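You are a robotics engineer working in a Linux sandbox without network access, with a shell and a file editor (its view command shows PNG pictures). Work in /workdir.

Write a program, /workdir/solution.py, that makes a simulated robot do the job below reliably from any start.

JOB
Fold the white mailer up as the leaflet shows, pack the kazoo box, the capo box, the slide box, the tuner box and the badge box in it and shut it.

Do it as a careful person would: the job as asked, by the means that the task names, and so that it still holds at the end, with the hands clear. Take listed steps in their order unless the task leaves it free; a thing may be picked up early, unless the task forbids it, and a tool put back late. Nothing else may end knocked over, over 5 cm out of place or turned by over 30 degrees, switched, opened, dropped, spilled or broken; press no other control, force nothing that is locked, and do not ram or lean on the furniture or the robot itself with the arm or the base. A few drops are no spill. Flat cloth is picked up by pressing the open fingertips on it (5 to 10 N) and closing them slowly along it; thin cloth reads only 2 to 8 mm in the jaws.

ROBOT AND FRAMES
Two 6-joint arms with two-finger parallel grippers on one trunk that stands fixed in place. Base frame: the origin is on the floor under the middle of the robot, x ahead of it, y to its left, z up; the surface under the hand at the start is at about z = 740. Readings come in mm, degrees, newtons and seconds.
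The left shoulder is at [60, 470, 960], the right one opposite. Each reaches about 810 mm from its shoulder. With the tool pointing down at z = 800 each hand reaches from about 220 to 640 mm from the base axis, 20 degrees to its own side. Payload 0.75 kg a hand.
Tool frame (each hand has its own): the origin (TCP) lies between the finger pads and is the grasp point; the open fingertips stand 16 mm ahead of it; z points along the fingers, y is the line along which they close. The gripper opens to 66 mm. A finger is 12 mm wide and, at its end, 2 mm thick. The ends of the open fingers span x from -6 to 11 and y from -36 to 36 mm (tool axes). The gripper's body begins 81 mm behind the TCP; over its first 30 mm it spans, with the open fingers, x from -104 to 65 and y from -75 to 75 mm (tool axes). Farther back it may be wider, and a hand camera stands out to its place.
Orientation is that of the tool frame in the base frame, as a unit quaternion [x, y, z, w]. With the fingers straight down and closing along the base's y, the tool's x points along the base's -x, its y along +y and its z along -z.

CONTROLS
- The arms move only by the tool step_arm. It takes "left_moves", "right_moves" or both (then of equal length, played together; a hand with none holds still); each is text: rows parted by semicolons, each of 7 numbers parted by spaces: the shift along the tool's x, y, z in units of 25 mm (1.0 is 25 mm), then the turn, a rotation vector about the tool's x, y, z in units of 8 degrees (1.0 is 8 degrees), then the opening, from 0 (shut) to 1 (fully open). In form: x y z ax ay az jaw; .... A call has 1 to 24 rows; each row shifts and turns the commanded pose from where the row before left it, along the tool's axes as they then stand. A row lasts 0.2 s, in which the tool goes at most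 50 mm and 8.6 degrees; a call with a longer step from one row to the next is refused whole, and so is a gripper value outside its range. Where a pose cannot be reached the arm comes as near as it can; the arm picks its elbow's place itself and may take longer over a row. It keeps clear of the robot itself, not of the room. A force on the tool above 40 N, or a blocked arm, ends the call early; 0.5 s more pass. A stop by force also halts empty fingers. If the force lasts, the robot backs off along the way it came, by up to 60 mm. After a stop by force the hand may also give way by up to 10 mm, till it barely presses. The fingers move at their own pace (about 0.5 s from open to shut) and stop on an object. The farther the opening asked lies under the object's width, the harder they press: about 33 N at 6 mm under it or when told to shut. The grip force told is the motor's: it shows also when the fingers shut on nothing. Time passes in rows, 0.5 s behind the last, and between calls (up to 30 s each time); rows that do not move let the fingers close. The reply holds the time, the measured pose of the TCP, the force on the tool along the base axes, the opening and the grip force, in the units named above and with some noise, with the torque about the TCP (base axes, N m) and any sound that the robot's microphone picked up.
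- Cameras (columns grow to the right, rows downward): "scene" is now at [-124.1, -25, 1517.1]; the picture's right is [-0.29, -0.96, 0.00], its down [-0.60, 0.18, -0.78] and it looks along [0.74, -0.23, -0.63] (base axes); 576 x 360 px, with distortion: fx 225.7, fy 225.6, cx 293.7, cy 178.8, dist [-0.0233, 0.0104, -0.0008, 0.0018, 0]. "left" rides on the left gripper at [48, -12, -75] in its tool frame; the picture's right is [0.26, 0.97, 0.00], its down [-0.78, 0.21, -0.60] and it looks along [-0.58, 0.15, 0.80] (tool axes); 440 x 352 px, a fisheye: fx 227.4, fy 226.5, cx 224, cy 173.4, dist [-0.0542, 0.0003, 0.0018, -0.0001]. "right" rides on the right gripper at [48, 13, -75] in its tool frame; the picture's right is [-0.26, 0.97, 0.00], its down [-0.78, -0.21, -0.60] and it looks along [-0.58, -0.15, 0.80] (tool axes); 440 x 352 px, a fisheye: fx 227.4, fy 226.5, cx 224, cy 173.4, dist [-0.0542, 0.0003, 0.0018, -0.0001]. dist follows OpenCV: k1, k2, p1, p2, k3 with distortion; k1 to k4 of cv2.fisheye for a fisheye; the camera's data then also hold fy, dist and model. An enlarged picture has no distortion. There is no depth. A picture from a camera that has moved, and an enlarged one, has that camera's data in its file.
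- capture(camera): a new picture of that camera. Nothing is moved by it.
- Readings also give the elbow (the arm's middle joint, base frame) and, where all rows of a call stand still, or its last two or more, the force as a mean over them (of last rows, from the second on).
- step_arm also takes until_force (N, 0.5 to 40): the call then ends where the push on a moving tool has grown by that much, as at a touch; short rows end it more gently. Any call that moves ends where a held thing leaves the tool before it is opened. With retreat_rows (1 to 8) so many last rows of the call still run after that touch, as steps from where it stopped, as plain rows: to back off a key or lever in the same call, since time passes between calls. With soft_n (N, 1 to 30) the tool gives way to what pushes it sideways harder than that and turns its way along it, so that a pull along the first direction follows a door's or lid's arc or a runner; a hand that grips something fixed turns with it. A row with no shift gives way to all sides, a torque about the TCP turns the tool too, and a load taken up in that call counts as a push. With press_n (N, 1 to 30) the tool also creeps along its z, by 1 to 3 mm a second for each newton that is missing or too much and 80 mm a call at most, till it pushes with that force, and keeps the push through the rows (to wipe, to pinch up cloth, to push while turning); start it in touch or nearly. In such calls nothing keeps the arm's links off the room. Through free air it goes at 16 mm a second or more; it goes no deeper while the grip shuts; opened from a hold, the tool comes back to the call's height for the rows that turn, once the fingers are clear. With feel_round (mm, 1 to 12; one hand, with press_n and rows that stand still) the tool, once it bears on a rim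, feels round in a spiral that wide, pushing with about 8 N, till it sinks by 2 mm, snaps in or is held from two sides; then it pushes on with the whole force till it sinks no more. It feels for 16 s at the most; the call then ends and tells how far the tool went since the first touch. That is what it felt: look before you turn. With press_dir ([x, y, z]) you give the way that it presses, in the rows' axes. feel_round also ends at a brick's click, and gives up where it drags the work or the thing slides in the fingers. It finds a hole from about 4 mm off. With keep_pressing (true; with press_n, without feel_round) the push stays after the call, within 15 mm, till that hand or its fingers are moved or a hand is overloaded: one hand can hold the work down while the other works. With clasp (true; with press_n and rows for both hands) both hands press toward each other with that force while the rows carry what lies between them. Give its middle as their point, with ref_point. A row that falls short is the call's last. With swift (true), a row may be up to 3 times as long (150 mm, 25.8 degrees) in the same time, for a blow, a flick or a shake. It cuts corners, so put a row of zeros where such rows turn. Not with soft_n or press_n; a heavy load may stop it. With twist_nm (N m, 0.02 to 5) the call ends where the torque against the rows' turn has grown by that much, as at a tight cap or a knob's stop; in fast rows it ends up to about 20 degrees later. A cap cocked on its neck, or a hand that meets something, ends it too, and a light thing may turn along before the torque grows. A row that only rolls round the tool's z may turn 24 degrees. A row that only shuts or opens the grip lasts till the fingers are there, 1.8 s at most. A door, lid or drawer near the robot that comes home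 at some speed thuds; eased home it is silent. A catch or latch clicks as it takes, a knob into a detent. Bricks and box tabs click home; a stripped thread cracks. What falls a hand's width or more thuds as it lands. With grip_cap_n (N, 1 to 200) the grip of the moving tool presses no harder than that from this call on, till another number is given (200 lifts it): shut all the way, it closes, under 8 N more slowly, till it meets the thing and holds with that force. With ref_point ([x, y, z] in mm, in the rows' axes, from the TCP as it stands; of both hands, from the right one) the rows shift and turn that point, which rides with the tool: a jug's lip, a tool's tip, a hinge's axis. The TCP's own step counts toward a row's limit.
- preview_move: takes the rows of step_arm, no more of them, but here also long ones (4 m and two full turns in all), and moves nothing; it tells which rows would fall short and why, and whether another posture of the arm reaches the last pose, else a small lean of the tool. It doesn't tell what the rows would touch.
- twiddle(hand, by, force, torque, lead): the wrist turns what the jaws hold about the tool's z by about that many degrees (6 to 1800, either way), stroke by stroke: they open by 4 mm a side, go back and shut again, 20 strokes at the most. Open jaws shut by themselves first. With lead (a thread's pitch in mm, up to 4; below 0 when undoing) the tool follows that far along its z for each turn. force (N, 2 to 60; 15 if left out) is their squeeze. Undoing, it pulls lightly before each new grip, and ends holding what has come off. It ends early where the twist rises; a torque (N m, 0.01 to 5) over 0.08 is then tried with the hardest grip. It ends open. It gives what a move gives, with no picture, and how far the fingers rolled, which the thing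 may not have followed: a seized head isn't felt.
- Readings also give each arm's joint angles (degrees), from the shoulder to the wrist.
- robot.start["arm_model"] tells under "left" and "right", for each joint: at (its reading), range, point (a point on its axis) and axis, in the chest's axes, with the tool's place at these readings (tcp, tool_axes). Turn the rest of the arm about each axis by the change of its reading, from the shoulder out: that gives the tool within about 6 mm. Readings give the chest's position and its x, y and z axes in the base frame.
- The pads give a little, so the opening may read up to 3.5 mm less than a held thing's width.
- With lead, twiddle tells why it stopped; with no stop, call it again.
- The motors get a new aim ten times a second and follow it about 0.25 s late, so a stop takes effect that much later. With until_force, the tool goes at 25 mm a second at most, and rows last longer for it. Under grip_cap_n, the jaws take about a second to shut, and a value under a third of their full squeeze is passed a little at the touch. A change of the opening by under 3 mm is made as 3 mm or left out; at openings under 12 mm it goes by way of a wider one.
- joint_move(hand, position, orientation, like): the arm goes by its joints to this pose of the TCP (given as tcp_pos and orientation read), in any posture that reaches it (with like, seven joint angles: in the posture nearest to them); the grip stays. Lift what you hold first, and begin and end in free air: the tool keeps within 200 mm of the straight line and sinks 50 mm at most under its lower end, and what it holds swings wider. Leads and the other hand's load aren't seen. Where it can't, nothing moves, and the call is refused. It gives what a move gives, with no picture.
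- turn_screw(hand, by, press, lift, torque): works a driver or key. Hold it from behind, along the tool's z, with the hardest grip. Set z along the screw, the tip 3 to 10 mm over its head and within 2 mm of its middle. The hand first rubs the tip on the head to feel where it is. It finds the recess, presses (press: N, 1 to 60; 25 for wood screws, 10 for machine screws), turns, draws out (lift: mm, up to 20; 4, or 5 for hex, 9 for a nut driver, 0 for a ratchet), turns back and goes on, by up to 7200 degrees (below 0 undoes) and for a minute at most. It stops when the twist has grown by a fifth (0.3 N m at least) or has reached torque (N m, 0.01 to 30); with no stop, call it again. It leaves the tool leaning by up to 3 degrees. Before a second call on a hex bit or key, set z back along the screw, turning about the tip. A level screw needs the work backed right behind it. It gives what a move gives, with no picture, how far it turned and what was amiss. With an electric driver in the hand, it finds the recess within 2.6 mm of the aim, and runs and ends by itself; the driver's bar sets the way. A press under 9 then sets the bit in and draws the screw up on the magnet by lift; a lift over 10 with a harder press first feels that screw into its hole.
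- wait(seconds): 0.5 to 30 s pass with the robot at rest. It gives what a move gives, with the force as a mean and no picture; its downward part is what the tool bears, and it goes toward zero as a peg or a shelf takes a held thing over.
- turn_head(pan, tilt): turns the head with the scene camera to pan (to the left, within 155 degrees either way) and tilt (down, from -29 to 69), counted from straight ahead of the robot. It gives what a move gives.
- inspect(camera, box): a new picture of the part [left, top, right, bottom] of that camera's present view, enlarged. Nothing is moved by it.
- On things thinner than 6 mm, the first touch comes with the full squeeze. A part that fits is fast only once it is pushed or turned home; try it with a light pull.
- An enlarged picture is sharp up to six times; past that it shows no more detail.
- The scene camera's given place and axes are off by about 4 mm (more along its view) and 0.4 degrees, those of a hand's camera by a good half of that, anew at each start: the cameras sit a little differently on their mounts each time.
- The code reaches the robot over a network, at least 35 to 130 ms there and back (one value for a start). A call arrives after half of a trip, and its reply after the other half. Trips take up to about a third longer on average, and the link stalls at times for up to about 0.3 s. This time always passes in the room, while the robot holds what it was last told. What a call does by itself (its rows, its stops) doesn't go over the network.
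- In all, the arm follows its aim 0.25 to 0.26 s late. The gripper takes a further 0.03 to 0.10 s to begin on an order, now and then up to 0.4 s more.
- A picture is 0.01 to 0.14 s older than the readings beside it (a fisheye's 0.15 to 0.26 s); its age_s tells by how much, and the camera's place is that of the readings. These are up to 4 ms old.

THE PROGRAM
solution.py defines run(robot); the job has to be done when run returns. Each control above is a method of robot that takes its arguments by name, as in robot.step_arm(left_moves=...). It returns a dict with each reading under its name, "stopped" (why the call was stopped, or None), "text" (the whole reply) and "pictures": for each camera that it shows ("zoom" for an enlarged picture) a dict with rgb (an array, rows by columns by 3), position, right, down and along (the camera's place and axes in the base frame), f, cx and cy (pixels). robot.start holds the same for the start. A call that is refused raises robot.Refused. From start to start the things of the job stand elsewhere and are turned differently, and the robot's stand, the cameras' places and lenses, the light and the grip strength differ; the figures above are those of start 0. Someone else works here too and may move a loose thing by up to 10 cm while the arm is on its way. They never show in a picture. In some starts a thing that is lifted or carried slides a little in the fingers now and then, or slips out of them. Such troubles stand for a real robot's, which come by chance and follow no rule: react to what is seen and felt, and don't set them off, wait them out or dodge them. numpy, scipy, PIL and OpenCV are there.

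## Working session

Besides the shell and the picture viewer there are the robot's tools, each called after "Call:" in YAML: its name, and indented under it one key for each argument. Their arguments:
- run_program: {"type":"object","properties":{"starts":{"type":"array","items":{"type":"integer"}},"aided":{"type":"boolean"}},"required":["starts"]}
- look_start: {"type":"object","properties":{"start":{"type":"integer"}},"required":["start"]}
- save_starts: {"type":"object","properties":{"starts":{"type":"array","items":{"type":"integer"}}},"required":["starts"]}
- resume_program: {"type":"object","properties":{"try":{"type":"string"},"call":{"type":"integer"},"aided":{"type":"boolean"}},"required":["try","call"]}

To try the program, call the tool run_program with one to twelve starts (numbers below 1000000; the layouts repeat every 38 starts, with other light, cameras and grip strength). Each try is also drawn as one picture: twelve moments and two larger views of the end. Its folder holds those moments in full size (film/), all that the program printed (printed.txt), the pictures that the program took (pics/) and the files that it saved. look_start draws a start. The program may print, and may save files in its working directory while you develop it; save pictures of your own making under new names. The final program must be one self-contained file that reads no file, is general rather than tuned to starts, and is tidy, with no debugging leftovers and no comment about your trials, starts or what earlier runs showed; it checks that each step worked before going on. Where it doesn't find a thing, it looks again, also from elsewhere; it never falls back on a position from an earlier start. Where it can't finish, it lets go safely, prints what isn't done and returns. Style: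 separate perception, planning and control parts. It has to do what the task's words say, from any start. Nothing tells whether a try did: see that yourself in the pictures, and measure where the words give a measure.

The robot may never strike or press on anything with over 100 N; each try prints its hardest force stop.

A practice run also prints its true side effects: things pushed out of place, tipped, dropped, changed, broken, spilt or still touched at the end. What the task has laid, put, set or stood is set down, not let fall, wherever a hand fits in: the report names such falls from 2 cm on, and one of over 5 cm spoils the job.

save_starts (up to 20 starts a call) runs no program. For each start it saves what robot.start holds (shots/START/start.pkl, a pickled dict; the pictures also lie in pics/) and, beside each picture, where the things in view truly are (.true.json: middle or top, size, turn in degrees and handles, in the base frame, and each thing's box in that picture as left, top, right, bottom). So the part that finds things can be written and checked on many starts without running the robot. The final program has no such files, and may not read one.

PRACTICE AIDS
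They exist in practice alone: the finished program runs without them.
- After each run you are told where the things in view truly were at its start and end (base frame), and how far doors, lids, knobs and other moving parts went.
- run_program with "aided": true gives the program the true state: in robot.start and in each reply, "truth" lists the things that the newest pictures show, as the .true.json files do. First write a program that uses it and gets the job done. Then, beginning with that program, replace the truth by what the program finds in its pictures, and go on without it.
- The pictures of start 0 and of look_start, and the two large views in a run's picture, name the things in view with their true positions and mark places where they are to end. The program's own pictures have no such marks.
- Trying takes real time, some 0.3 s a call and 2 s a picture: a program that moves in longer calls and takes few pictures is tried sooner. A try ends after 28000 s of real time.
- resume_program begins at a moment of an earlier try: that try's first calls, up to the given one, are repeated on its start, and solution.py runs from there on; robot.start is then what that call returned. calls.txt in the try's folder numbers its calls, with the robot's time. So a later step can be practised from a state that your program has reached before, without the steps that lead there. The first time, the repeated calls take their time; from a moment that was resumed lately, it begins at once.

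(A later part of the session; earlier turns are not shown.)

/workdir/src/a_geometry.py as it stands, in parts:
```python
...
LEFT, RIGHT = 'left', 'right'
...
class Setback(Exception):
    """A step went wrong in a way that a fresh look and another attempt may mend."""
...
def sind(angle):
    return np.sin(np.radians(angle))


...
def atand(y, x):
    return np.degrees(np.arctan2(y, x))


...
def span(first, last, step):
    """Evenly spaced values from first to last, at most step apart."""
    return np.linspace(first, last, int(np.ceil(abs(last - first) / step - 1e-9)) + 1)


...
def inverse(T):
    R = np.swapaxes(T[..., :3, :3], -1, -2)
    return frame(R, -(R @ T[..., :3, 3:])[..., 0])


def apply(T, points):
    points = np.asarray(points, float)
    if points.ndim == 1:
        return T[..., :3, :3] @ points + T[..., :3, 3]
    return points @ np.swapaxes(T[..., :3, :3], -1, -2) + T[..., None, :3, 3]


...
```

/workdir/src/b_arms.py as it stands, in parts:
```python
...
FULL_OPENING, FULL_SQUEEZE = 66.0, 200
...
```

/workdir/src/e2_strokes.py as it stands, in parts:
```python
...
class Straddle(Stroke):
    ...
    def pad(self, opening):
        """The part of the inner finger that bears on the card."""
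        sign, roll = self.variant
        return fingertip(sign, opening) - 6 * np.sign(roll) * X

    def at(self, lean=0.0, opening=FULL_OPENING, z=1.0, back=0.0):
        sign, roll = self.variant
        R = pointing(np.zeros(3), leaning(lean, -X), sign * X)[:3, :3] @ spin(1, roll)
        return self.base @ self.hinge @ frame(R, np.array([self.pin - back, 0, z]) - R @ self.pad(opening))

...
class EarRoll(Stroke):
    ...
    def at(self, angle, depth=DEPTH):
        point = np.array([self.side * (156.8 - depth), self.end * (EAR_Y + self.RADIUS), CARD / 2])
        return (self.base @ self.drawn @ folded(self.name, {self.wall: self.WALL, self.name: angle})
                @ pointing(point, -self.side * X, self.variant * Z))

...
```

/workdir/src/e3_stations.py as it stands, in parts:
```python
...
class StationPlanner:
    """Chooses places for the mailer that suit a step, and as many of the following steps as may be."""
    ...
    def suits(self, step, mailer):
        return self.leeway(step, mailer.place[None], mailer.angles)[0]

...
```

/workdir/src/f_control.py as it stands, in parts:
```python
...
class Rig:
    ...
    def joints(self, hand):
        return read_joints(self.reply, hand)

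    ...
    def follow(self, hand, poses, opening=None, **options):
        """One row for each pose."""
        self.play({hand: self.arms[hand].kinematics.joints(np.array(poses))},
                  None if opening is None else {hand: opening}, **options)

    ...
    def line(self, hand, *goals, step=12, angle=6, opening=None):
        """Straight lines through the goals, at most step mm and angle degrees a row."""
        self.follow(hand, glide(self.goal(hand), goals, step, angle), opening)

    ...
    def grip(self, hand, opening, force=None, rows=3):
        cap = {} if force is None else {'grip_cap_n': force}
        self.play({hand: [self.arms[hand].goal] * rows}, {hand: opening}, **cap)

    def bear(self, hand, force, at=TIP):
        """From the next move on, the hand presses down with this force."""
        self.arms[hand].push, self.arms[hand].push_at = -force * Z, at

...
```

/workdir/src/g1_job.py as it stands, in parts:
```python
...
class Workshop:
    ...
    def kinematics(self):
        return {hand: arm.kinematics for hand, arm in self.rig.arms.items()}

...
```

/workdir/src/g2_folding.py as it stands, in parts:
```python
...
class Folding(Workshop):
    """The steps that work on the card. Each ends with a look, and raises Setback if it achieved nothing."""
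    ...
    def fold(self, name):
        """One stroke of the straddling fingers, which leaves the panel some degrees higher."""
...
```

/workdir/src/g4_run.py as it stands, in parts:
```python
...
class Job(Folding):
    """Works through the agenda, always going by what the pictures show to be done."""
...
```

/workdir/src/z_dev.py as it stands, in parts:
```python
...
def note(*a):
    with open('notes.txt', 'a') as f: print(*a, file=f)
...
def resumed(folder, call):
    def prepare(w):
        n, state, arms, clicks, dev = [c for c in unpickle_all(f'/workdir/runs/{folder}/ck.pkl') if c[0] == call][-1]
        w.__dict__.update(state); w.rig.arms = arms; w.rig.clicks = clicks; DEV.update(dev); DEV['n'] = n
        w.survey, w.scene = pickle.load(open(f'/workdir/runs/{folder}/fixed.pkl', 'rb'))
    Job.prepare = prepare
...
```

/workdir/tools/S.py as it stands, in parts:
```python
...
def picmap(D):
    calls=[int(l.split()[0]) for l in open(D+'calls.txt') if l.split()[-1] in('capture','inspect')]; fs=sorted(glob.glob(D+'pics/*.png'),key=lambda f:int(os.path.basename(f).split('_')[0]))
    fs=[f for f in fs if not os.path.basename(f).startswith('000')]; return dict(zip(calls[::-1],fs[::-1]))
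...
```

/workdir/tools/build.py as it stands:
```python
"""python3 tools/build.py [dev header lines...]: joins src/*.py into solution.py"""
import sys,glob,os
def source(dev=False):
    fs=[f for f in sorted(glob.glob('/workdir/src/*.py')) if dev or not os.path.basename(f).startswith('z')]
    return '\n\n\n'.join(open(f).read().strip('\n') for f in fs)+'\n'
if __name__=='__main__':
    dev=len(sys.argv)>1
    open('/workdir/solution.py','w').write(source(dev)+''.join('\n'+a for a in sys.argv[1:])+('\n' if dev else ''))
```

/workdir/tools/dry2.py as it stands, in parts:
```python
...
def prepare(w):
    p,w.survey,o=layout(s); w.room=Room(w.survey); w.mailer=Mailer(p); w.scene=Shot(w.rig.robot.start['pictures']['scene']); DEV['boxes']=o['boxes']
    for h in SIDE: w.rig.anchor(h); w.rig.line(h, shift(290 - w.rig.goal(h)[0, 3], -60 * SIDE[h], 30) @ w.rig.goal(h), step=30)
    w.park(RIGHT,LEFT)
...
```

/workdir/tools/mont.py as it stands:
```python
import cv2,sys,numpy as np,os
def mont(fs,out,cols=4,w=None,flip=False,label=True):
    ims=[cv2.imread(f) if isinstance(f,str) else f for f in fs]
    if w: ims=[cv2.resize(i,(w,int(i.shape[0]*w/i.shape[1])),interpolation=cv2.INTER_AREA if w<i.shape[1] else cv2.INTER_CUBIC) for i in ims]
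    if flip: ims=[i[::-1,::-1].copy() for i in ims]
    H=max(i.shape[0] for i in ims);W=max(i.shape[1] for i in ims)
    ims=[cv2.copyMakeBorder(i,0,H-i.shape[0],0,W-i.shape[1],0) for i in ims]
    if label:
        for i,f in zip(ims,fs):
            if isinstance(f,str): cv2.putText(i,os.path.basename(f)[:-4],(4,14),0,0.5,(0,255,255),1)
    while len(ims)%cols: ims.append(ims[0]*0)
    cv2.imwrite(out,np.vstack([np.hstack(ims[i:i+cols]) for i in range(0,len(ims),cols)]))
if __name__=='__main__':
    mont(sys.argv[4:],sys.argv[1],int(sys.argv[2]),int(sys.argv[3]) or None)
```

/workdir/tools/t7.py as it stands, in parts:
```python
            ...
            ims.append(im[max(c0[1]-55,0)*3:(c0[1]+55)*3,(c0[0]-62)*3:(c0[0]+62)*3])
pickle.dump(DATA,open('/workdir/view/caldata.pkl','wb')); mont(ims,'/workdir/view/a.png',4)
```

Call:
run_program:
  starts: [24,0,21,7]
  aided: true

```text
start 24: the program ran to its end; ended at 1063 s after 610 calls; force stops 1, the hardest at 42 N; side effects: fanbox front is still touched; fanbox inner is still touched; picture: runs/063_start24/film.png
truly, at the start (base frame, mm): white mailer middle [394.0, -132.0, 741.0], turned -165.0 degrees; kazoo box middle [549.0, 202.0, 760.0], turned -100.0 degrees; white mailer inside top [395.0, -134.0, 743.0], turned -165.0 degrees; capo box middle [478.0, 219.0, 759.0], turned -107.0 degrees; slide box middle [407.0, 236.0, 761.0], turned -98.0 degrees; tuner box middle [342.0, 297.0, 760.0], turned -106.0 degrees; badge box middle [322.0, 211.0, 758.0], turned -99.0 degrees; white mailer front wall middle [364.0, -18.0, 741.0], turned to -0.0 degrees (shut 90.0, open 0.0); order board middle [434.0, 230.0, 744.0], turned -103.0 degrees; white mailer wall top middle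 [357.0, 11.0, 741.0], turned to -0.0 degrees (shut 90.0, open 0.0); white mailer inner wall middle [349.0, 39.0, 741.0], turned to -0.0 degrees (shut 90.0, open 0.0); white mailer right front ear middle [236.0, -52.0, 741.0], turned to -0.0 degrees (shut 90.0, open 0.0); white mailer right side middle [265.0, -166.0, 741.0], turned to 0.0 degrees (shut 90.0, open 0.0); white mailer left front ear middle [493.0, 15.0, 741.0], turned to -0.0 degrees (shut 90.0, open 0.0); white mailer left side middle [523.0, -99.0, 741.0], turned to 0.0 degrees (shut 90.0, open 0.0); white mailer back wall middle [424.0, -247.0, 741.0], turned to -0.0 degrees (shut 90.0, open 0.0)
truly, at the end (base frame, mm): white mailer middle [245.0, -610.0, 1015.0], turned -180.0 degrees; kazoo box middle [549.0, 203.0, 760.0], turned -100.0 degrees; white mailer inside top [244.0, -612.0, 1016.0], turned -180.0 degrees; capo box middle [478.0, 219.0, 759.0], turned -107.0 degrees; slide box middle [407.0, 236.0, 761.0], turned -98.0 degrees; tuner box middle [342.0, 297.0, 760.0], turned -106.0 degrees; badge box middle [322.0, 211.0, 758.0], turned -99.0 degrees; white mailer left front ear middle [309.0, -523.0, 1069.0], turned to 89.2 degrees (shut 90.0, open 0.0); white mailer inner wall middle [231.0, -542.0, 1058.0], turned to 84.7 degrees (shut 90.0, open 0.0); white mailer front wall middle [235.0, -518.0, 1045.0], turned to 85.0 degrees (shut 90.0, open 0.0); white mailer wall top middle [226.0, -520.0, 1072.0], turned to 49.9 degrees (shut 90.0, open 0.0); white mailer left side middle [339.0, -611.0, 1073.0], turned to 88.1 degrees (shut 90.0, open 0.0); white mailer right front ear middle [160.0, -524.0, 1022.0], turned to 89.2 degrees (shut 90.0, open 0.0); white mailer left back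 ear middle [314.0, -705.0, 1060.0], turned to 78.8 degrees (shut 90.0, open 0.0); white mailer right side middle [134.0, -613.0, 1007.0], turned to 88.0 degrees (shut 90.0, open 0.0); white mailer back wall middle [248.0, -728.0, 1007.0], turned to -2.0 degrees (shut 90.0, open 0.0)
truly, parts that move: white mailer front wall turns from 90 (shut) to 0 (open) degrees: -0 at the start, -0.2 to 90.6 on the way, 85 at the end; white mailer wall top turns from 90 (shut) to 0 (open) degrees: -0 at the start, -0.1 to 74 on the way, 49.9 at the end; white mailer inner wall turns from 90 (shut) to 0 (open) degrees: -0 at the start, -1 to 111.8 on the way, 84.7 at the end; white mailer right front ear turns from 90 (shut) to 0 (open) degrees: -0 at the start, -16.4 to 122.2 on the way, 89.2 at the end; white mailer right side turns from 90 (shut) to 0 (open) degrees: 0 at the start, 0 to 142.8 on the way, 88 at the end; white mailer left front ear turns from 90 (shut) to 0 (open) degrees: -0 at the start, -40.6 to 143.5 on the way, 89.2 at the end; white mailer left side turns from 90 (shut) to 0 (open) degrees: 0 at the start, 0 to 151.5 on the way, 88.1 at the end; white mailer back wall turns from 90 (shut) to 0 (open) degrees: -0 at the start, -2.4 to 7 on the way, -2 at the end
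near wall: the far wall stands at 0 degrees only
near wall: the near wall stands at 0 degrees only
STOP call 327 stopped in row 2 (right hand): the force on the tool passed its limit at 42 N (the readings are from after the
near wall: stopped in row 2 (right hand): the force on the tool passed its limit at 42 N (the reading
far front ear: the mailer has been moved
far front ear: the far back ear stands at -20 degrees only
far front ear: the far back ear stands at 59 degrees only
latch: the tabs of the front wall did not click
latch: the mailer has been moved
latch: the mailer has been moved
latch: the mailer has been moved
latch: the mailer has been moved
latch: the mailer has been moved
latch: the mailer has been moved
Stopping: latch keeps failing. Not done: latch, far wing, near wing, flap, back wall, lid.

start 0: the program ran to its end; ended at 609 s after 374 calls; force stops 2, the hardest at 40 N; side effects: none; picture: runs/063_start0/film.png
truly, at the start (base frame, mm): white mailer middle [492.0, -301.0, 741.0], turned -165.0 degrees; kazoo box middle [610.0, 35.0, 760.0], turned -129.0 degrees; white mailer inside top [492.0, -303.0, 743.0], turned -165.0 degrees; capo box middle [556.0, 84.0, 759.0], turned -136.0 degrees; slide box middle [501.0, 133.0, 761.0], turned -127.0 degrees; tuner box middle [473.0, 217.0, 760.0], turned -135.0 degrees; badge box middle [414.0, 151.0, 758.0], turned -128.0 degrees; white mailer right front ear middle [333.0, -222.0, 741.0], turned to -0.0 degrees (shut 90.0, open 0.0); white mailer inner wall middle [446.0, -130.0, 741.0], turned to -0.0 degrees (shut 90.0, open 0.0); white mailer wall top middle [453.0, -158.0, 741.0], turned to -0.0 degrees (shut 90.0, open 0.0); white mailer front wall middle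 [461.0, -187.0, 741.0], turned to -0.0 degrees (shut 90.0, open 0.0); order board middle [522.0, 114.0, 744.0], turned -132.0 degrees; white mailer right side middle [363.0, -335.0, 741.0], turned to 0.0 degrees (shut 90.0, open 0.0); white mailer left front ear middle [590.0, -153.0, 741.0], turned to -0.0 degrees (shut 90.0, open 0.0); white mailer right back ear middle [393.0, -449.0, 741.0], turned to 0.0 degrees (shut 90.0, open 0.0); white mailer left side middle [620.0, -267.0, 741.0], turned to 0.0 degrees (shut 90.0, open 0.0)
truly, at the end (base frame, mm): white mailer middle [539.0, -348.0, 742.0], turned -149.0 degrees; kazoo box middle [610.0, 35.0, 760.0], turned -129.0 degrees; white mailer inside top [540.0, -350.0, 743.0], turned -149.0 degrees; capo box middle [556.0, 84.0, 759.0], turned -136.0 degrees; slide box middle [501.0, 133.0, 761.0], turned -127.0 degrees; tuner box middle [473.0, 217.0, 760.0], turned -135.0 degrees; badge box middle [414.0, 151.0, 758.0], turned -128.0 degrees; white mailer right side middle [425.0, -418.0, 742.0], turned to 0.0 degrees (shut 90.0, open 0.0); white mailer right back ear middle [487.0, -518.0, 742.0], turned to 0.4 degrees (shut 90.0, open 0.0); white mailer right front ear middle [364.0, -318.0, 742.0], turned to 0.7 degrees (shut 90.0, open 0.0); white mailer right lid wing middle [557.0, -613.0, 742.0], turned to 0.3 degrees (shut 90.0, open 0.0)
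truly, parts that move: white mailer right front ear turns from 90 (shut) to 0 (open) degrees: -0 at the start, -0.2 to 0.7 on the way, 0.7 at the end; white mailer inner wall turns from 90 (shut) to 0 (open) degrees: -0 at the start, -0 to -0 on the way, -0 at the end; white mailer wall top turns from 90 (shut) to 0 (open) degrees: -0 at the start, -0 to -0 on the way, -0 at the end; white mailer front wall turns from 90 (shut) to 0 (open) degrees: -0 at the start, -0 to 0.4 on the way, 0.2 at the end; white mailer right side turns from 90 (shut) to 0 (open) degrees: 0 at the start, 0 to 0.1 on the way, 0 at the end; white mailer left front ear turns from 90 (shut) to 0 (open) degrees: -0 at the start, -28.3 to 0.1 on the way, -11.3 at the end; white mailer right back ear turns from 90 (shut) to 0 (open) degrees: 0 at the start, 0 to 0.4 on the way, 0.4 at the end; white mailer left side turns from 90 (shut) to 0 (open) degrees: 0 at the start, 0 to 148.1 on the way, 80.8 at the end
near wall: the far wall stands at 0 degrees only
near wall: the near wall stands at 0 degrees only
STOP call 282 stopped in row 3 (right hand): the force on the tool passed its limit at 40 N (the readings are from after the
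near wall: stopped in row 3 (right hand): the force on the tool passed its limit at 40 N (the reading
near wall: the near wall stands at 0 degrees only
STOP call 324 stopped in row 3 (right hand): the force on the tool passed its limit at 40 N (the readings are from after the
near wall: stopped in row 3 (right hand): the force on the tool passed its limit at 40 N (the reading
near wall: the near wall stands at 0 degrees only
near wall: the near wall stands at 0 degrees only
Stopping: near wall keeps failing. Not done: near wall, far front ear, far back ear, near front ear, near back ear, wall top, front wall, latch, far wing, near wing, flap, back wall, lid.

start 21: the program ran to its end; ended at 1244 s after 685 calls; force stops 3, the hardest at 45 N; side effects: none; picture: runs/063_start21/film.png
truly, at the start (base frame, mm): white mailer middle [374.0, -350.0, 741.0], turned 154.0 degrees; kazoo box middle [401.0, 201.0, 760.0], turned 9.0 degrees; white mailer inside top [373.0, -352.0, 743.0], turned 154.0 degrees; capo box middle [408.0, 129.0, 759.0], turned 2.0 degrees; slide box middle [415.0, 56.0, 761.0], turned 11.0 degrees; tuner box middle [379.0, -25.0, 760.0], turned 3.0 degrees; badge box middle [467.0, -16.0, 758.0], turned 10.0 degrees; order board middle [412.0, 84.0, 744.0], turned 6.0 degrees; white mailer right front ear middle [305.0, -186.0, 741.0], turned to -0.0 degrees (shut 90.0, open 0.0); white mailer front wall middle [425.0, -244.0, 741.0], turned to -0.0 degrees (shut 90.0, open 0.0); white mailer wall top middle [438.0, -217.0, 741.0], turned to -0.0 degrees (shut 90.0, open 0.0); white mailer inner wall middle [451.0, -190.0, 741.0], turned to -0.0 degrees (shut 90.0, open 0.0); white mailer right side middle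 [254.0, -292.0, 741.0], turned to 0.0 degrees (shut 90.0, open 0.0); orange cloth middle [607.0, 144.0, 757.0], its own corners [[582.0, 241.0, 741.0], [616.0, 168.0, 741.0], [694.0, 56.0, 741.0], [521.0, 135.0, 741.0]], 29% lying open; white mailer left front ear middle [545.0, -302.0, 741.0], turned to -0.0 degrees (shut 90.0, open 0.0); mailer leaflet middle [670.0, -249.0, 873.0], turned -88.0 degrees
truly, at the end (base frame, mm): white mailer middle [410.0, -192.0, 742.0], turned -179.0 degrees; kazoo box middle [398.0, 196.0, 760.0], turned 10.0 degrees; white mailer inside top [410.0, -194.0, 743.0], turned -179.0 degrees; capo box middle [407.0, 123.0, 759.0], turned 3.0 degrees; slide box middle [415.0, 51.0, 761.0], turned 12.0 degrees; tuner box middle [385.0, -28.0, 760.0], turned 1.0 degrees; badge box middle [468.0, -21.0, 758.0], turned 11.0 degrees; white mailer right lid wing middle [292.0, -430.0, 742.0], turned to 0.8 degrees (shut 90.0, open 0.0); white mailer lid flap middle [417.0, -532.0, 742.0], turned to 0.3 degrees (shut 90.0, open 0.0); white mailer lid middle [414.0, -424.0, 741.0], turned to 0.0 degrees (shut 90.0, open 0.0); white mailer right back ear middle [326.0, -292.0, 773.0], turned to 70.4 degrees (shut 90.0, open 0.0); white mailer back wall middle [412.0, -311.0, 742.0], turned to -0.0 degrees (shut 90.0, open 0.0); white mailer left lid wing middle [537.0, -425.0, 742.0], turned to 0.3 degrees (shut 90.0, open 0.0); white mailer left back ear middle [498.0, -287.0, 774.0], turned to 74.2 degrees (shut 90.0, open 0.0)
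truly, parts that move: white mailer right front ear turns from 90 (shut) to 0 (open) degrees: -0 at the start, -16.3 to 116.3 on the way, 75.6 at the end; white mailer front wall turns from 90 (shut) to 0 (open) degrees: -0 at the start, -0.2 to 90.6 on the way, 40.6 at the end; white mailer wall top turns from 90 (shut) to 0 (open) degrees: -0 at the start, -0.6 to 55.4 on the way, 24.7 at the end; white mailer inner wall turns from 90 (shut) to 0 (open) degrees: -0 at the start, -0 to 124.5 on the way, 73.5 at the end; white mailer right side turns from 90 (shut) to 0 (open) degrees: 0 at the start, 0 to 142.5 on the way, 77.5 at the end; white mailer left front ear turns from 90 (shut) to 0 (open) degrees: -0 at the start, -28.5 to 137.5 on the way, 76.1 at the end; white mailer left side turns from 90 (shut) to 0 (open) degrees: 0 at the start, -1.3 to 148.3 on the way, 74.8 at the end; white mailer right back ear turns from 90 (shut) to 0 (open) degrees: 0 at the start, -16.3 to 112 on the way, 70.4 at the end
STOP call 168 stopped in row 2 (right hand): the force on the tool passed its limit at 44 N (the readings are from after the
near wall: stopped in row 2 (right hand): the force on the tool passed its limit at 44 N (the reading
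STOP call 170 stopped in row 1 (right hand): the force on the tool passed its limit at 45 N (the readings are from after the
STOP call 276 stopped in row 2 (right hand): the force on the tool passed its limit at 40 N (the readings are from after the
far wall: stopped in row 2 (right hand): the force on the tool passed its limit at 40 N (the reading
front wall: the front wall stands at 52 degrees only
front wall: the front wall stands at 30 degrees only
front wall: the front wall stands at 32 degrees only
front wall: the front wall stands at 32 degrees only
front wall: the front wall stands at 36 degrees only
front wall: the front wall stands at 32 degrees only
front wall: the front wall stands at 31 degrees only
Stopping: front wall keeps failing. Not done: front wall, latch, far wing, near wing, flap, back wall, lid.

start 7: the program ran to its end; ended at 434 s after 290 calls; force stops 0; side effects: none; picture: runs/063_start7/film.png
truly, at the start (base frame, mm): white mailer middle [377.0, -321.0, 741.0], turned 150.0 degrees; kazoo box middle [286.0, 54.0, 760.0], turned 101.0 degrees; white mailer inside top [376.0, -322.0, 743.0], turned 150.0 degrees; capo box middle [358.0, 64.0, 759.0], turned 94.0 degrees; slide box middle [430.0, 74.0, 761.0], turned 103.0 degrees; tuner box middle [513.0, 42.0, 760.0], turned 95.0 degrees; badge box middle [500.0, 129.0, 758.0], turned 102.0 degrees; order board middle [403.0, 70.0, 744.0], turned 98.0 degrees; white mailer right front ear middle [320.0, -153.0, 741.0], turned to -0.0 degrees (shut 90.0, open 0.0); white mailer front wall middle [436.0, -218.0, 741.0], turned to -0.0 degrees (shut 90.0, open 0.0); white mailer right side middle [262.0, -254.0, 741.0], turned to 0.0 degrees (shut 90.0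, open 0.0); white mailer wall top middle [451.0, -192.0, 741.0], turned to -0.0 degrees (shut 90.0, open 0.0); white mailer inner wall middle [465.0, -167.0, 741.0], turned to -0.0 degrees (shut 90.0, open 0.0); white mailer right back ear middle [203.0, -356.0, 741.0], turned to 0.0 degrees (shut 90.0, open 0.0); white mailer back wall middle [318.0, -423.0, 741.0], turned to -0.0 degrees (shut 90.0, open 0.0); orange cloth middle [657.0, 144.0, 757.0], its own corners [[632.0, 241.0, 741.0], [666.0, 168.0, 741.0], [744.0, 56.0, 741.0], [571.0, 135.0, 741.0]], 29% lying open
truly, at the end (base frame, mm): white mailer middle [370.0, -316.0, 741.0], turned 151.0 degrees; kazoo box middle [286.0, 54.0, 760.0], turned 101.0 degrees; white mailer inside top [369.0, -317.0, 743.0], turned 151.0 degrees; capo box middle [358.0, 64.0, 759.0], turned 94.0 degrees; slide box middle [430.0, 74.0, 761.0], turned 103.0 degrees; tuner box middle [513.0, 42.0, 760.0], turned 95.0 degrees; badge box middle [500.0, 129.0, 758.0], turned 102.0 degrees; white mailer lid middle [257.0, -518.0, 742.0], turned to -0.0 degrees (shut 90.0, open 0.0); white mailer left lid wing middle [362.0, -581.0, 742.0], turned to -0.0 degrees (shut 90.0, open 0.0); white mailer lid flap middle [204.0, -612.0, 741.0], turned to 0.0 degrees (shut 90.0, open 0.0); white mailer back wall middle [312.0, -419.0, 742.0], turned to 0.0 degrees (shut 90.0, open 0.0); white mailer left back ear middle [429.0, -483.0, 742.0], turned to 0.1 degrees (shut 90.0, open 0.0); white mailer right lid wing middle [148.0, -461.0, 742.0], turned to 0.0 degrees (shut 90.0, open 0.0); white mailer right back ear middle [197.0, -353.0, 742.0], turned to 0.1 degrees (shut 90.0, open 0.0); white mailer left side middle [486.0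, -381.0, 742.0], turned to 0.0 degrees (shut 90.0, open 0.0); white mailer right side middle [254.0, -251.0, 742.0], turned to 0.1 degrees (shut 90.0, open 0.0)
truly, parts that move: white mailer right front ear turns from 90 (shut) to 0 (open) degrees: -0 at the start, -0 to -0 on the way, 0 at the end; white mailer front wall turns from 90 (shut) to 0 (open) degrees: -0 at the start, -0 to 0.1 on the way, 0.1 at the end; white mailer right side turns from 90 (shut) to 0 (open) degrees: 0 at the start, 0 to 0.1 on the way, 0.1 at the end; white mailer wall top turns from 90 (shut) to 0 (open) degrees: -0 at the start, -0 to -0 on the way, -0 at the end; white mailer inner wall turns from 90 (shut) to 0 (open) degrees: -0 at the start, -0 to -0 on the way, -0 at the end; white mailer right back ear turns from 90 (shut) to 0 (open) degrees: 0 at the start, 0 to 0.1 on the way, 0.1 at the end; white mailer back wall turns from 90 (shut) to 0 (open) degrees: -0 at the start, -0 to 0.1 on the way, 0 at the end; white mailer left front ear turns from 90 (shut) to 0 (open) degrees: -0 at the start, -0 to -0 on the way, -0 at the end
near wall: the near wall stands at 0 degrees only
near wall: the near wall stands at 0 degrees only
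near wall: the near wall stands at 0 degrees only
near wall: the near wall stands at 0 degrees only
near wall: the near wall stands at 0 degrees only
near wall: the near wall stands at 0 degrees only
near wall: the near wall stands at 0 degrees only
Stopping: near wall keeps failing. Not done: near wall, far wall, far front ear, far back ear, near front ear, near back ear, wall top, front wall, latch, far wing, near wing, flap, back wall, lid.
```

```bash
cd /workdir; for s in 7 0; do echo "=== $s"; cut -c1-110 runs/063_start$s/notes.txt | grep -v -e let_go | sed 's/^  look [0-9]* //; s/^  //; s/SETBACK.*/SB/; s/ t=[0-9]*//' | tr '\n' '|' | cut -c1-2200; echo; done
```

```text
=== 7
calibrated right [ 0.4 -0.2 -0.2 -1.6  0.  -4.2] @59|calibrated left [ 1.   0.4 -0.4 -3.   1.4 -2.4] @105|(371,-309,150.1)  |fold near wall @107|(371,-309,150.2)  |level -2.5|(370,-307,150.2)  |SB|(370,-307,150.1)  |fold near wall @132|(370,-307,150.2)  |level -2.0|(369,-307,150.4)  |SB|(369,-307,150.2)  |fold near wall @160|(369,-307,150.4)  |level -2.5|(367,-306,150.7)  |SB|(367,-306,150.5)  |fold near wall @186|(367,-306,150.7)  |level -2.5|(366,-306,150.8)  |SB|(366,-306,150.7)  |fold near wall @212|(366,-306,150.8)  |level -2.5|(365,-305,150.9)  |SB|(365,-305,150.8)  |fold near wall @238|(365,-305,150.9)  |level -2.5|(365,-305,150.8)  |SB|(365,-305,150.7)  |fold near wall @265|(365,-305,150.8)  |level -2.5|(364,-304,150.8)  |SB|end 290 cpu 11|

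=== 0
calibrated right [ 0.1  0.3 -0.3  1.  -1.2 -2.2] @57|calibrated left [-1.1 -0.2  0.   2.2 -0.5 -2.9] @103|(496,-306,195.2)  |move_mailer [ 455.  -360.   195.2] @105|(496,-306,195.1)  |(461,-353,195.1)  |fold far wall @115|(461,-353,195.0)  |level -1.5|(461,-354,195.1)  |SB|(461,-354,195.2)  |fold far wall @142|(461,-354,195.1)  |level -2.0|(459,-355,194.9) fw=7 |fold far wall @165|level -2.0|(446,-361,195.6) fw=16 |fold far wall @186|(432,-362,194.6) fw=33 |move_mailer [ 470.  -375.   194.6] @198|(432,-362,194.7)  |(468,-374,195.0)  |fold far wall @210|(468,-374,194.9)  |(463,-376,194.9) fw=59 |fold far wall @224|(460,-377,195.0) fw=81 ffe=-11 fbe=-11 |move_mailer [ 500. -375.  214.] @236|(497,-375,213.3)  |fold near wall @245|(497,-375,213.5)  |level -4.5|(507,-370,213.3)  |SB|(507,-370,213.3)  |fold near wall @268|(507,-370,213.3)  |level -4.5|STOP call 282 stopped in row 3 (right hand): the force on the tool passed its limit at 40 N (the readings are |SB|(509,-369,213.2)  |fold near wall @288|(509,-369,213.2)  |level -4.5|(521,-363,212.6)  |SB|(521,-363,212.6)  |fold near wall @311|(521,-363,212.6)  |level -4.5|STOP call 324 stopped in row 3 (right hand): the force on the tool passed its limit at 40 N (the readings are |SB|(521,-364,212.8)  |fold near wall @330|(521,-364,212.8)  |level -4.5|(531,-359,212.5)  |SB|(531,-359,212.5)  |fold near wall @353|(531,-359,212.5)  |level -4.5|(543,-352,211.8)  |SB|end 374 cpu 16|
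```

```bash
cd /workdir; for s in 24 21; do echo "=== $s"; cut -c1-130 runs/063_start$s/notes.txt | grep -v -e let_go | sed 's/^  look [0-9]* //; s/^  //; s/SETBACK.*/SB/; s/ t=[0-9]*//; s/stopped in.*//' | tr '\n' '|' | cut -c1-4800; echo; done
```

```text
=== 24
calibrated right [ 1.1  0.2 -0.1 -2.8  1.3  2. ] @56|calibrated left [-0.7 -0.1  0.3  1.8  1.2  0.3] @105|(397,-129,194.8)  |move_mailer [ 380.  -210.   194.8] @107|(397,-129,194.7)  |(387,-191,195.2)  |fold far wall @118|(387,-191,195.1)  |level -4.5|(375,-198,195.8)  |SB|(375,-198,195.8)  |fold far wall @140|(375,-198,195.7)  |level -2.5|(367,-201,195.7) fw=12 |fold far wall @164|(356,-205,194.9) fw=29 |fold far wall @177|(343,-210,194.5) fw=40 |move_mailer [ 380.  -210.   194.5] @188|(343,-210,194.5)  |(375,-208,194.7)  |fold far wall @201|(375,-208,194.6)  |(375,-209,195.1) fw=64 |fold far wall @218|(371,-213,195.5) fw=83 ffe=-17 fbe=-18 |move_mailer [ 440. -345.  184.] @231|(438,-346,183.8)  |fold near wall @242|(438,-346,184.1)  |level -4.0|(443,-346,183.7)  |SB|(443,-346,183.6)  |fold near wall @266|(443,-346,183.7)  |level -1.5|(447,-345,183.3) nw=14 |fold near wall @292|(452,-345,183.7) nw=31 |fold near wall @306|(456,-345,183.6) nw=53 |fold near wall @318|STOP call 327 |SB|(283,-463,269.0) bw=-2 nw=77 nfe=-3 nbe=-3  tilt 60|move_mailer [ 425. -195.  184.] @333|(355,-288,275.0) FW=3 wt=2 bw=5  tilt 14|SB|(356,-288,275.0)   tilt 14|fold_ear far back ear @339|(356,-288,275.0) l=5 fbe=-15  tilt 14|(401,-37,147.0) FW=1 bw=1 l=1 fw=78 fbe=-20  tilt 1|SB|(401,-37,147.0)   tilt 1|move_mailer [ 425. -195.  184.] @358|(401,-37,147.0) nfe=-2  tilt 1|(425,-196,184.2) nw=78 |fold_ear far back ear @371|(425,-196,183.9) fbe=-15 |(466,-159,162.3) fw=83 fbe=59 |SB|(466,-159,162.3)  |fold_ear far back ear @389|(466,-159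,162.5)  |(469,-157,160.8) fbe=79 |fold_ear near front ear @402|(469,-157,161.0)  |(451,-165,154.5) nfe=75 |fold_ear near back ear @416|(451,-165,154.6)  |(431,-128,170.1) nbe=66 |move_mailer [ 425. -330.  184.] @429|(431,-128,170.1)  |(422,-328,184.1)  |fold_ear far front ear @446|(422,-328,184.0)  |(425,-333,187.2) ffe=77 |fold wall top @461|(425,-333,187.2)  |level -2.0|(424,-336,187.4) wt=14 iw=-1 |fold wall top @486|(423,-338,187.5) wt=22 |move_mailer [ 425. -285.  190.] @499|(423,-338,187.5)  |(424,-286,189.8)  |roll_front_wall @513|(408,-205,188.2) FW=58 wt=50 iw=8 nw=75 nfe=79 ffe=81 |(408,-185,187.3) FW=86 wt=71 iw=49 nw=87 nfe=89 nbe=58 fw=87 ffe=89 |tuck_in @536|(419,-175,188.0) wt=59 iw=79  tilt 14|latch @555|(373,-166,188.0) wt=50 iw=85  tilt 5|SB|(240,-609,180.0)   tilt 6|move_mailer [ 410. -210.  184.] @576|(414,-666,270.0)   tilt 6|SB|(242,-610,180.0)   tilt 8|move_mailer [ 410. -210.  184.] @582|(417,-667,270.0)   tilt 9|SB|(240,-608,180.0)   tilt 10|move_mailer [ 410. -210.  184.] @588|(416,-665,270.0)   tilt 10|SB|(243,-609,181.0)   tilt 12|move_mailer [ 410. -210.  184.] @594|(419,-660,271.0)   tilt 13|SB|(244,-608,180.0)   tilt 14|move_mailer [ 410. -210.  184.] @600|(416,-660,270.0)   tilt 15|SB|(246,-608,180.0)   tilt 16|move_mailer [ 410. -210.  184.] @606|(420,-659,270.0)   tilt 16|SB|end 610 cpu 23|

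=== 21
calibrated right [ 0.  -0.  -0.2  0.6 -2.2  2.1] @60|calibrated left [-0.2  0.2 -0.2 -0.1  1.3 -2.1] @106|(373,-350,154.4)  |fold near wall @108|(373,-350,154.5)  |level -2.5|(372,-349,154.6) nw=15 |fold near wall @131|(377,-351,154.2) nw=32 |fold near wall @144|(380,-351,154.2) nw=55 |fold near wall @159|STOP call 168 |SB|STOP call 170 |(409,-356,161.9) nw=77 |move_mailer [ 365. -360.  160.] @175|(409,-356,161.8)  |(365,-359,160.3)  |fold far wall @190|(365,-359,160.2)  |level -1.5|(357,-357,160.1) fw=14 |fold far wall @216|(347,-353,159.5) fw=26 |fold far wall @229|(335,-350,158.7) fw=38 |move_mailer [ 410. -375.  178.] @242|(335,-350,158.8) nbe=2 |(409,-374,177.7) nbe=-1 |fold far wall @254|(409,-374,177.7)  |(407,-375,177.7) fw=60 |fold far wall @269|STOP call 276 |SB|(382,-371,178.7)  |fold far wall @282|(382,-371,178.7)  |(377,-373,179.1) fw=82 ffe=-12 fbe=-12 |fold_ear far front ear @297|(377,-373,179.1)  |(379,-377,182.0) ffe=78 |fold_ear far back ear @313|(379,-377,181.8)  |(389,-367,176.6) fbe=75 |move_mailer [ 410. -300.  184.] @327|(389,-367,176.7)  |(409,-300,184.1)  |fold_ear near front ear @340|(409,-300,184.1)  |(393,-312,178.1) nfe=74 |move_mailer [ 410. -300.  184.] @353|(393,-312,178.1)  |(408,-301,184.2)  |fold_ear near back ear @367|(408,-301,184.2)  |(379,-286,194.7) nbe=71 |move_mailer [ 410. -300.  184.] @383|(379,-286,194.7)  |(409,-301,184.1)  |fold wall top @397|(409,-301,184.1)  |level -4.5|(411,-310,185.4) iw=13 |fold wall top @418|(410,-321,185.8) iw=25 |move_mailer [ 407.  -295.5  186. ] @431|(410,-321,185.8)  |(406,-294,185.7)  |roll_front_wall @445|(400,-213,183.1) FW=63 wt=9 iw=45 nw=74 nfe=80 ffe=82 |(400,-211,183.3) FW=89 wt=11 iw=97 nw=80 nfe=90 fw=80 ffe=89 |tuck_in @468|(401,-233,182.5) FW=52 wt=19 iw=71 bw=-2 nw=77 nfe=78 fw=82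 ffe=81 |SB|(401,-233,182.4) bw=0 |roll_front_wall @489|(401,-233,182.5)  |(400,-192,181.3) nw=74 nfe=76 |(399,-191,181.4) FW=30 wt=27 iw=90 nw=79 fw=80 ffe=78 |SB|(404,-188,179.7) FW=41 wt=24 iw=74 nw=75 |roll_front_wall @520|(404,-188,179.7)  |(400,-188,179.7) FW=52 wt=23 iw=69 nw=71 |(400,-187,179.8) FW=32 wt=26 iw=88 nw=78 fw=77 |SB|(404,-183,178.8) FW=41 iw=74 |roll_front_wall @551|(404,-183,178.9)  |(400,-183,178.7) FW=52 iw=71 nw=74 |(400,-184,178.7) FW=32 wt=27 iw=87 nw=78 ffe=72 |SB|(407,-183,177.5) FW=40 wt=25 iw=74 |roll_front_wall @582|(407,-183,177.7)  |(405,-183,177.7) FW=52 wt=23 iw=70 nw=73 ffe=78 |(404,-186,177.7) FW=36 iw=87 nw=78 ffe=72 |SB|(418,-185,179.1) FW=39 iw=71 nw=74 |move_mailer [ 410. -240.  184.] @613|(418,-185,179.2)  |(409,-240,184.3) nw=78 |roll_front_wall @628|(402,-198,183.9) FW=51 nw=74 ffe=77 |(402,-197,184.1) FW=32 wt=26 iw=87 nw=78 fw=75 ffe=73 |SB|(407,-193,182.6) FW=41 wt=25 iw=74 |roll_front_wall @656|(407,-193,182.7)  |(405,-194,182.7) FW=52 wt=23 iw=70 nw=73 ffe=78 |(404,-195,182.6) FW=31 wt=27 iw=88 nw=78 |SB|end 685 cpu 20|
```

```bash
cd /workdir/tools; cat > sh.py <<'E'
"""sh.py RUN call call ...: montage of the pictures taken at (or first after) these calls"""
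from S import *
D=glob.glob(f'/workdir/runs/{sys.argv[1]}*')[0]+'/'; m=picmap(D); ims=[]
for c in sys.argv[2:]:
    k=min(k for k in m if k>=int(c)); im=cv2.resize(cv2.imread(m[k]),(576,360)); cv2.putText(im,str(k),(5,20),0,.6,(0,255,255),2); ims.append(im)
n=2 if len(ims)<=4 else 3
while len(ims)%n: ims.append(ims[0]*0)
im=np.vstack([np.hstack(ims[i:i+n]) for i in range(0,len(ims),n)])
cv2.imwrite('/workdir/view/a.png',im if n==2 else cv2.resize(im,None,fx=.85,fy=.85,interpolation=cv2.INTER_AREA))
E
grep -e look ../runs/063_start24/notes.txt | tail -22 | head -10 | cut -c1-70; python3 sh.py 063_start7 108 130; cp ../view/a.png ../view/b.png; python3 sh.py 063_start24 511 526 534 553 570 574
```

```text
  look 460 (425,-333,187.2) ffe=77 
  look 463 (425,-333,187.2)  
  look 485 (424,-336,187.4) wt=14 iw=-1 
  look 498 (423,-338,187.5) wt=22 
  look 501 (423,-338,187.5)  
  look 512 (424,-286,189.8)  
  look 528 (408,-205,188.2) FW=58 wt=50 iw=8 nw=75 nfe=79 ffe=81 
  look 535 (408,-185,187.3) FW=86 wt=71 iw=49 nw=87 nfe=89 nbe=58 fw=8
  look 554 (419,-175,188.0) wt=59 iw=79  tilt 14
  look 572 (373,-166,188.0) wt=50 iw=85  tilt 5
```

View /workdir/view/b.png

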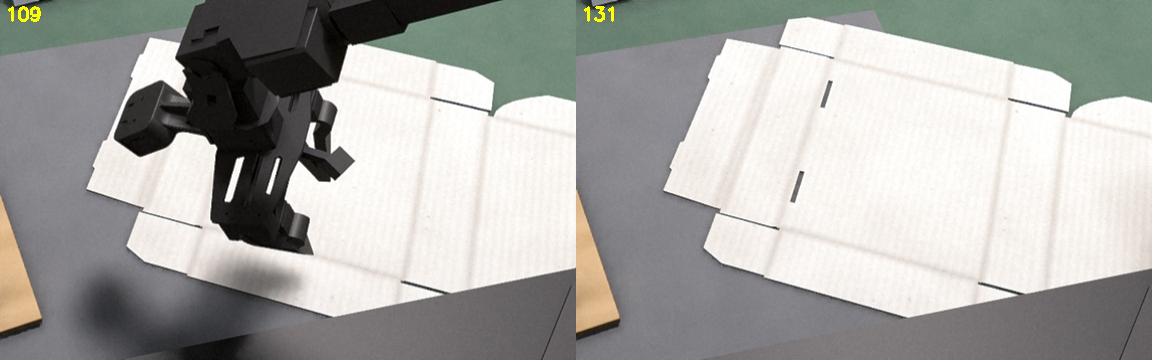

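View /workdir/view/a.png

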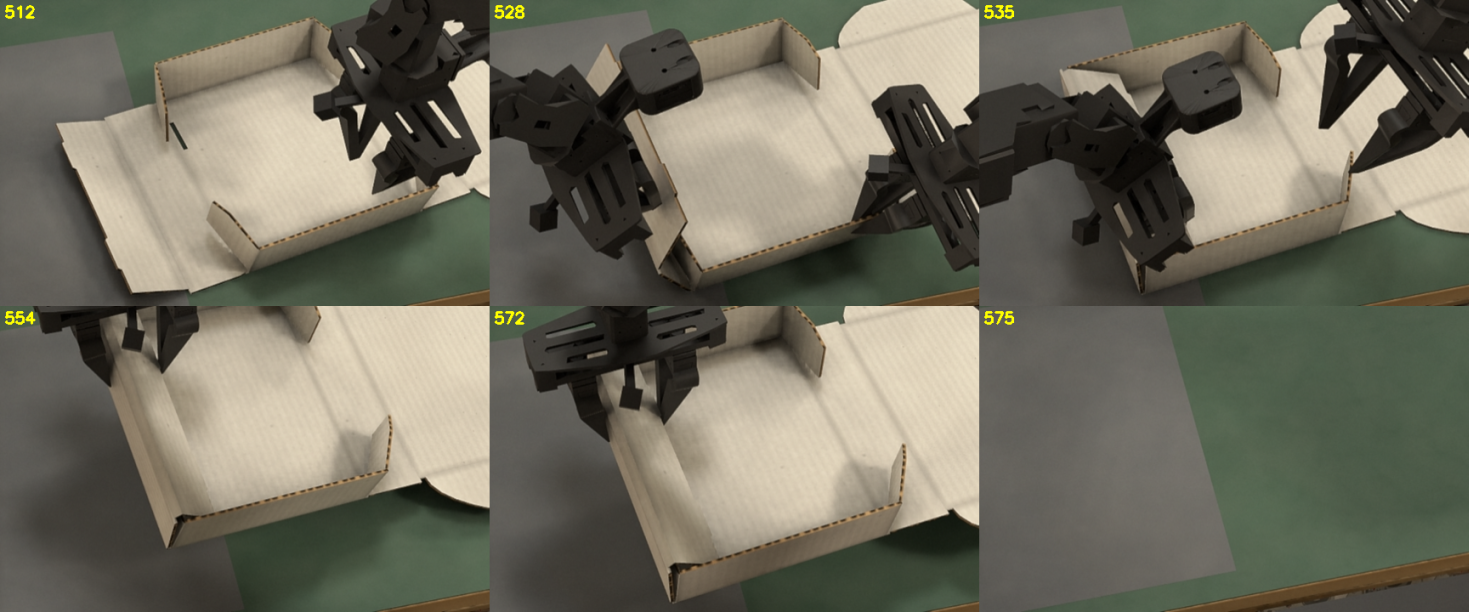

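```bash
cd /workdir; cat > src/zz_exp.py <<'E'
def exp_level(self, stroke, crease):
    rig = self.rig; F = stroke.base @ stroke.hinge; sign, roll = stroke.variant; axis = F[:3, 1]
    leans = span(-7, 3, 0.5); poses = [stroke.at(lean, z=max(-2 - FULL_OPENING * sind(lean), 1)) for lean in leans]
    rig.line(RIGHT, poses[0], step=4); rig.bear(RIGHT, 0.8 * crease.press); rig.grip(RIGHT, FULL_OPENING, rows=2); R = []
    for lean, pose in zip(leans, poses):
        rig.follow(RIGHT, [pose]); P = inverse(F) @ rig.pose(RIGHT); i = apply(P, stroke.pad(66)); o = apply(P, stroke.pad(66) * [1, -1, 1])
        R.append([lean, atand(o[2] - i[2], 67), o[2], i[2], i[0], axis @ rig.reply['right_ft_torque'] * 10, rig.reply['right_contact_force'][2]])
    note('variant', stroke.variant, 'q', rig.joints(RIGHT)); note(np.array2string(np.array(R).T, precision=1, max_line_width=200))
    rig.bear(RIGHT, 0); rig.line(RIGHT, stroke.at(0, z=10), stroke.at(0, z=95)); raise Setback('exp')
def exp_sweep(folder, call, names):
    resumed(folder, call); Folding.level = exp_level
    def carry_out(w):
        w.prepare(); w.planner = StationPlanner(w.kinematics(), w.survey); w.room = w.planner.full_room
        for n in names:
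            if n in ('near wall', 'far wall', 'wall top', 'flap', 'near wing', 'far wing') and w.planner.suits(n, w.mailer) > -3:
                try: w.fold(n)
                except Setback as e: pass
    Job.carry_out = carry_out
E
python3 tools/build.py "exp_sweep('063_start7',107,['near wall','far wall','wall top','far wing','flap'])"; sed -n 105,109p runs/063_start7/calls.txt
```

```text
105 192.6 s step_arm
106 192.7 s inspect
107 192.8 s inspect
108 198.4 s step_arm
109 198.5 s inspect
```

Call:
resume_program:
  try: "063_start7"
  call: 107
  aided: true

```text
start 7: the program ran to its end; ended at 318 s after 118 calls; force stops 0; side effects: none; picture: runs/064_start7/film.png
truly, at the start (base frame, mm): white mailer middle [377.0, -321.0, 741.0], turned 150.0 degrees; kazoo box middle [286.0, 54.0, 760.0], turned 101.0 degrees; white mailer inside top [376.0, -322.0, 743.0], turned 150.0 degrees; capo box middle [358.0, 64.0, 759.0], turned 94.0 degrees; slide box middle [430.0, 74.0, 761.0], turned 103.0 degrees; tuner box middle [513.0, 42.0, 760.0], turned 95.0 degrees; badge box middle [500.0, 129.0, 758.0], turned 102.0 degrees; order board middle [403.0, 70.0, 744.0], turned 98.0 degrees; white mailer right front ear middle [320.0, -153.0, 741.0], turned to -0.0 degrees (shut 90.0, open 0.0); white mailer front wall middle [436.0, -218.0, 741.0], turned to -0.0 degrees (shut 90.0, open 0.0); white mailer right side middle [262.0, -254.0, 741.0], turned to 0.0 degrees (shut 90.0, open 0.0); white mailer wall top middle [451.0, -192.0, 741.0], turned to -0.0 degrees (shut 90.0, open 0.0); white mailer inner wall middle [465.0, -167.0, 741.0], turned to -0.0 degrees (shut 90.0, open 0.0); white mailer right back ear middle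 [203.0, -356.0, 741.0], turned to 0.0 degrees (shut 90.0, open 0.0); white mailer back wall middle [318.0, -423.0, 741.0], turned to -0.0 degrees (shut 90.0, open 0.0); orange cloth middle [657.0, 144.0, 757.0], its own corners [[632.0, 241.0, 741.0], [666.0, 168.0, 741.0], [744.0, 56.0, 741.0], [571.0, 135.0, 741.0]], 29% lying open
truly, at the end (base frame, mm): white mailer middle [375.0, -321.0, 742.0], turned 150.0 degrees; kazoo box middle [286.0, 54.0, 760.0], turned 101.0 degrees; white mailer inside top [374.0, -323.0, 743.0], turned 150.0 degrees; capo box middle [358.0, 64.0, 759.0], turned 94.0 degrees; slide box middle [430.0, 74.0, 761.0], turned 103.0 degrees; tuner box middle [513.0, 42.0, 760.0], turned 95.0 degrees; badge box middle [500.0, 129.0, 758.0], turned 102.0 degrees; white mailer lid middle [259.0, -522.0, 741.0], turned to 0.0 degrees (shut 90.0, open 0.0); white mailer left lid wing middle [364.0, -586.0, 742.0], turned to 0.1 degrees (shut 90.0, open 0.0); white mailer lid flap middle [205.0, -616.0, 742.0], turned to 0.1 degrees (shut 90.0, open 0.0); white mailer back wall middle [316.0, -424.0, 742.0], turned to -0.0 degrees (shut 90.0, open 0.0); white mailer left back ear middle [431.0, -489.0, 742.0], turned to 0.0 degrees (shut 90.0, open 0.0); white mailer right lid wing middle [151.0, -464.0, 741.0], turned to -0.0 degrees (shut 90.0, open 0.0); white mailer right back ear middle [201.0, -357.0, 742.0], turned to 0.0 degrees (shut 90.0, open 0.0); white mailer left side middle [490.0, -387.0, 742.0], turned to 0.0 degrees (shut 90.0, open 0.0); white mailer right side middle [259.0, -255.0, 742.0], turned to 0.0 degrees (shut 90.0, open 0.0)
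truly, parts that move: white mailer right front ear turns from 90 (shut) to 0 (open) degrees: -0 at the start, -0 to -0 on the way, -0 at the end; white mailer front wall turns from 90 (shut) to 0 (open) degrees: -0 at the start, -0.1 to -0 on the way, -0 at the end; white mailer right side turns from 90 (shut) to 0 (open) degrees: 0 at the start, 0 to 0.1 on the way, 0 at the end; white mailer wall top turns from 90 (shut) to 0 (open) degrees: -0 at the start, -0 to 0.4 on the way, 0.4 at the end; white mailer inner wall turns from 90 (shut) to 0 (open) degrees: -0 at the start, -0 to -0 on the way, -0 at the end; white mailer right back ear turns from 90 (shut) to 0 (open) degrees: 0 at the start, 0 to 0 on the way, 0 at the end; white mailer back wall turns from 90 (shut) to 0 (open) degrees: -0 at the start, -0 to -0 on the way, -0 at the end; white mailer left front ear turns from 90 (shut) to 0 (open) degrees: -0 at the start, -0 to -0 on the way, 0 at the end
The mailer is folded, packed and shut.
```

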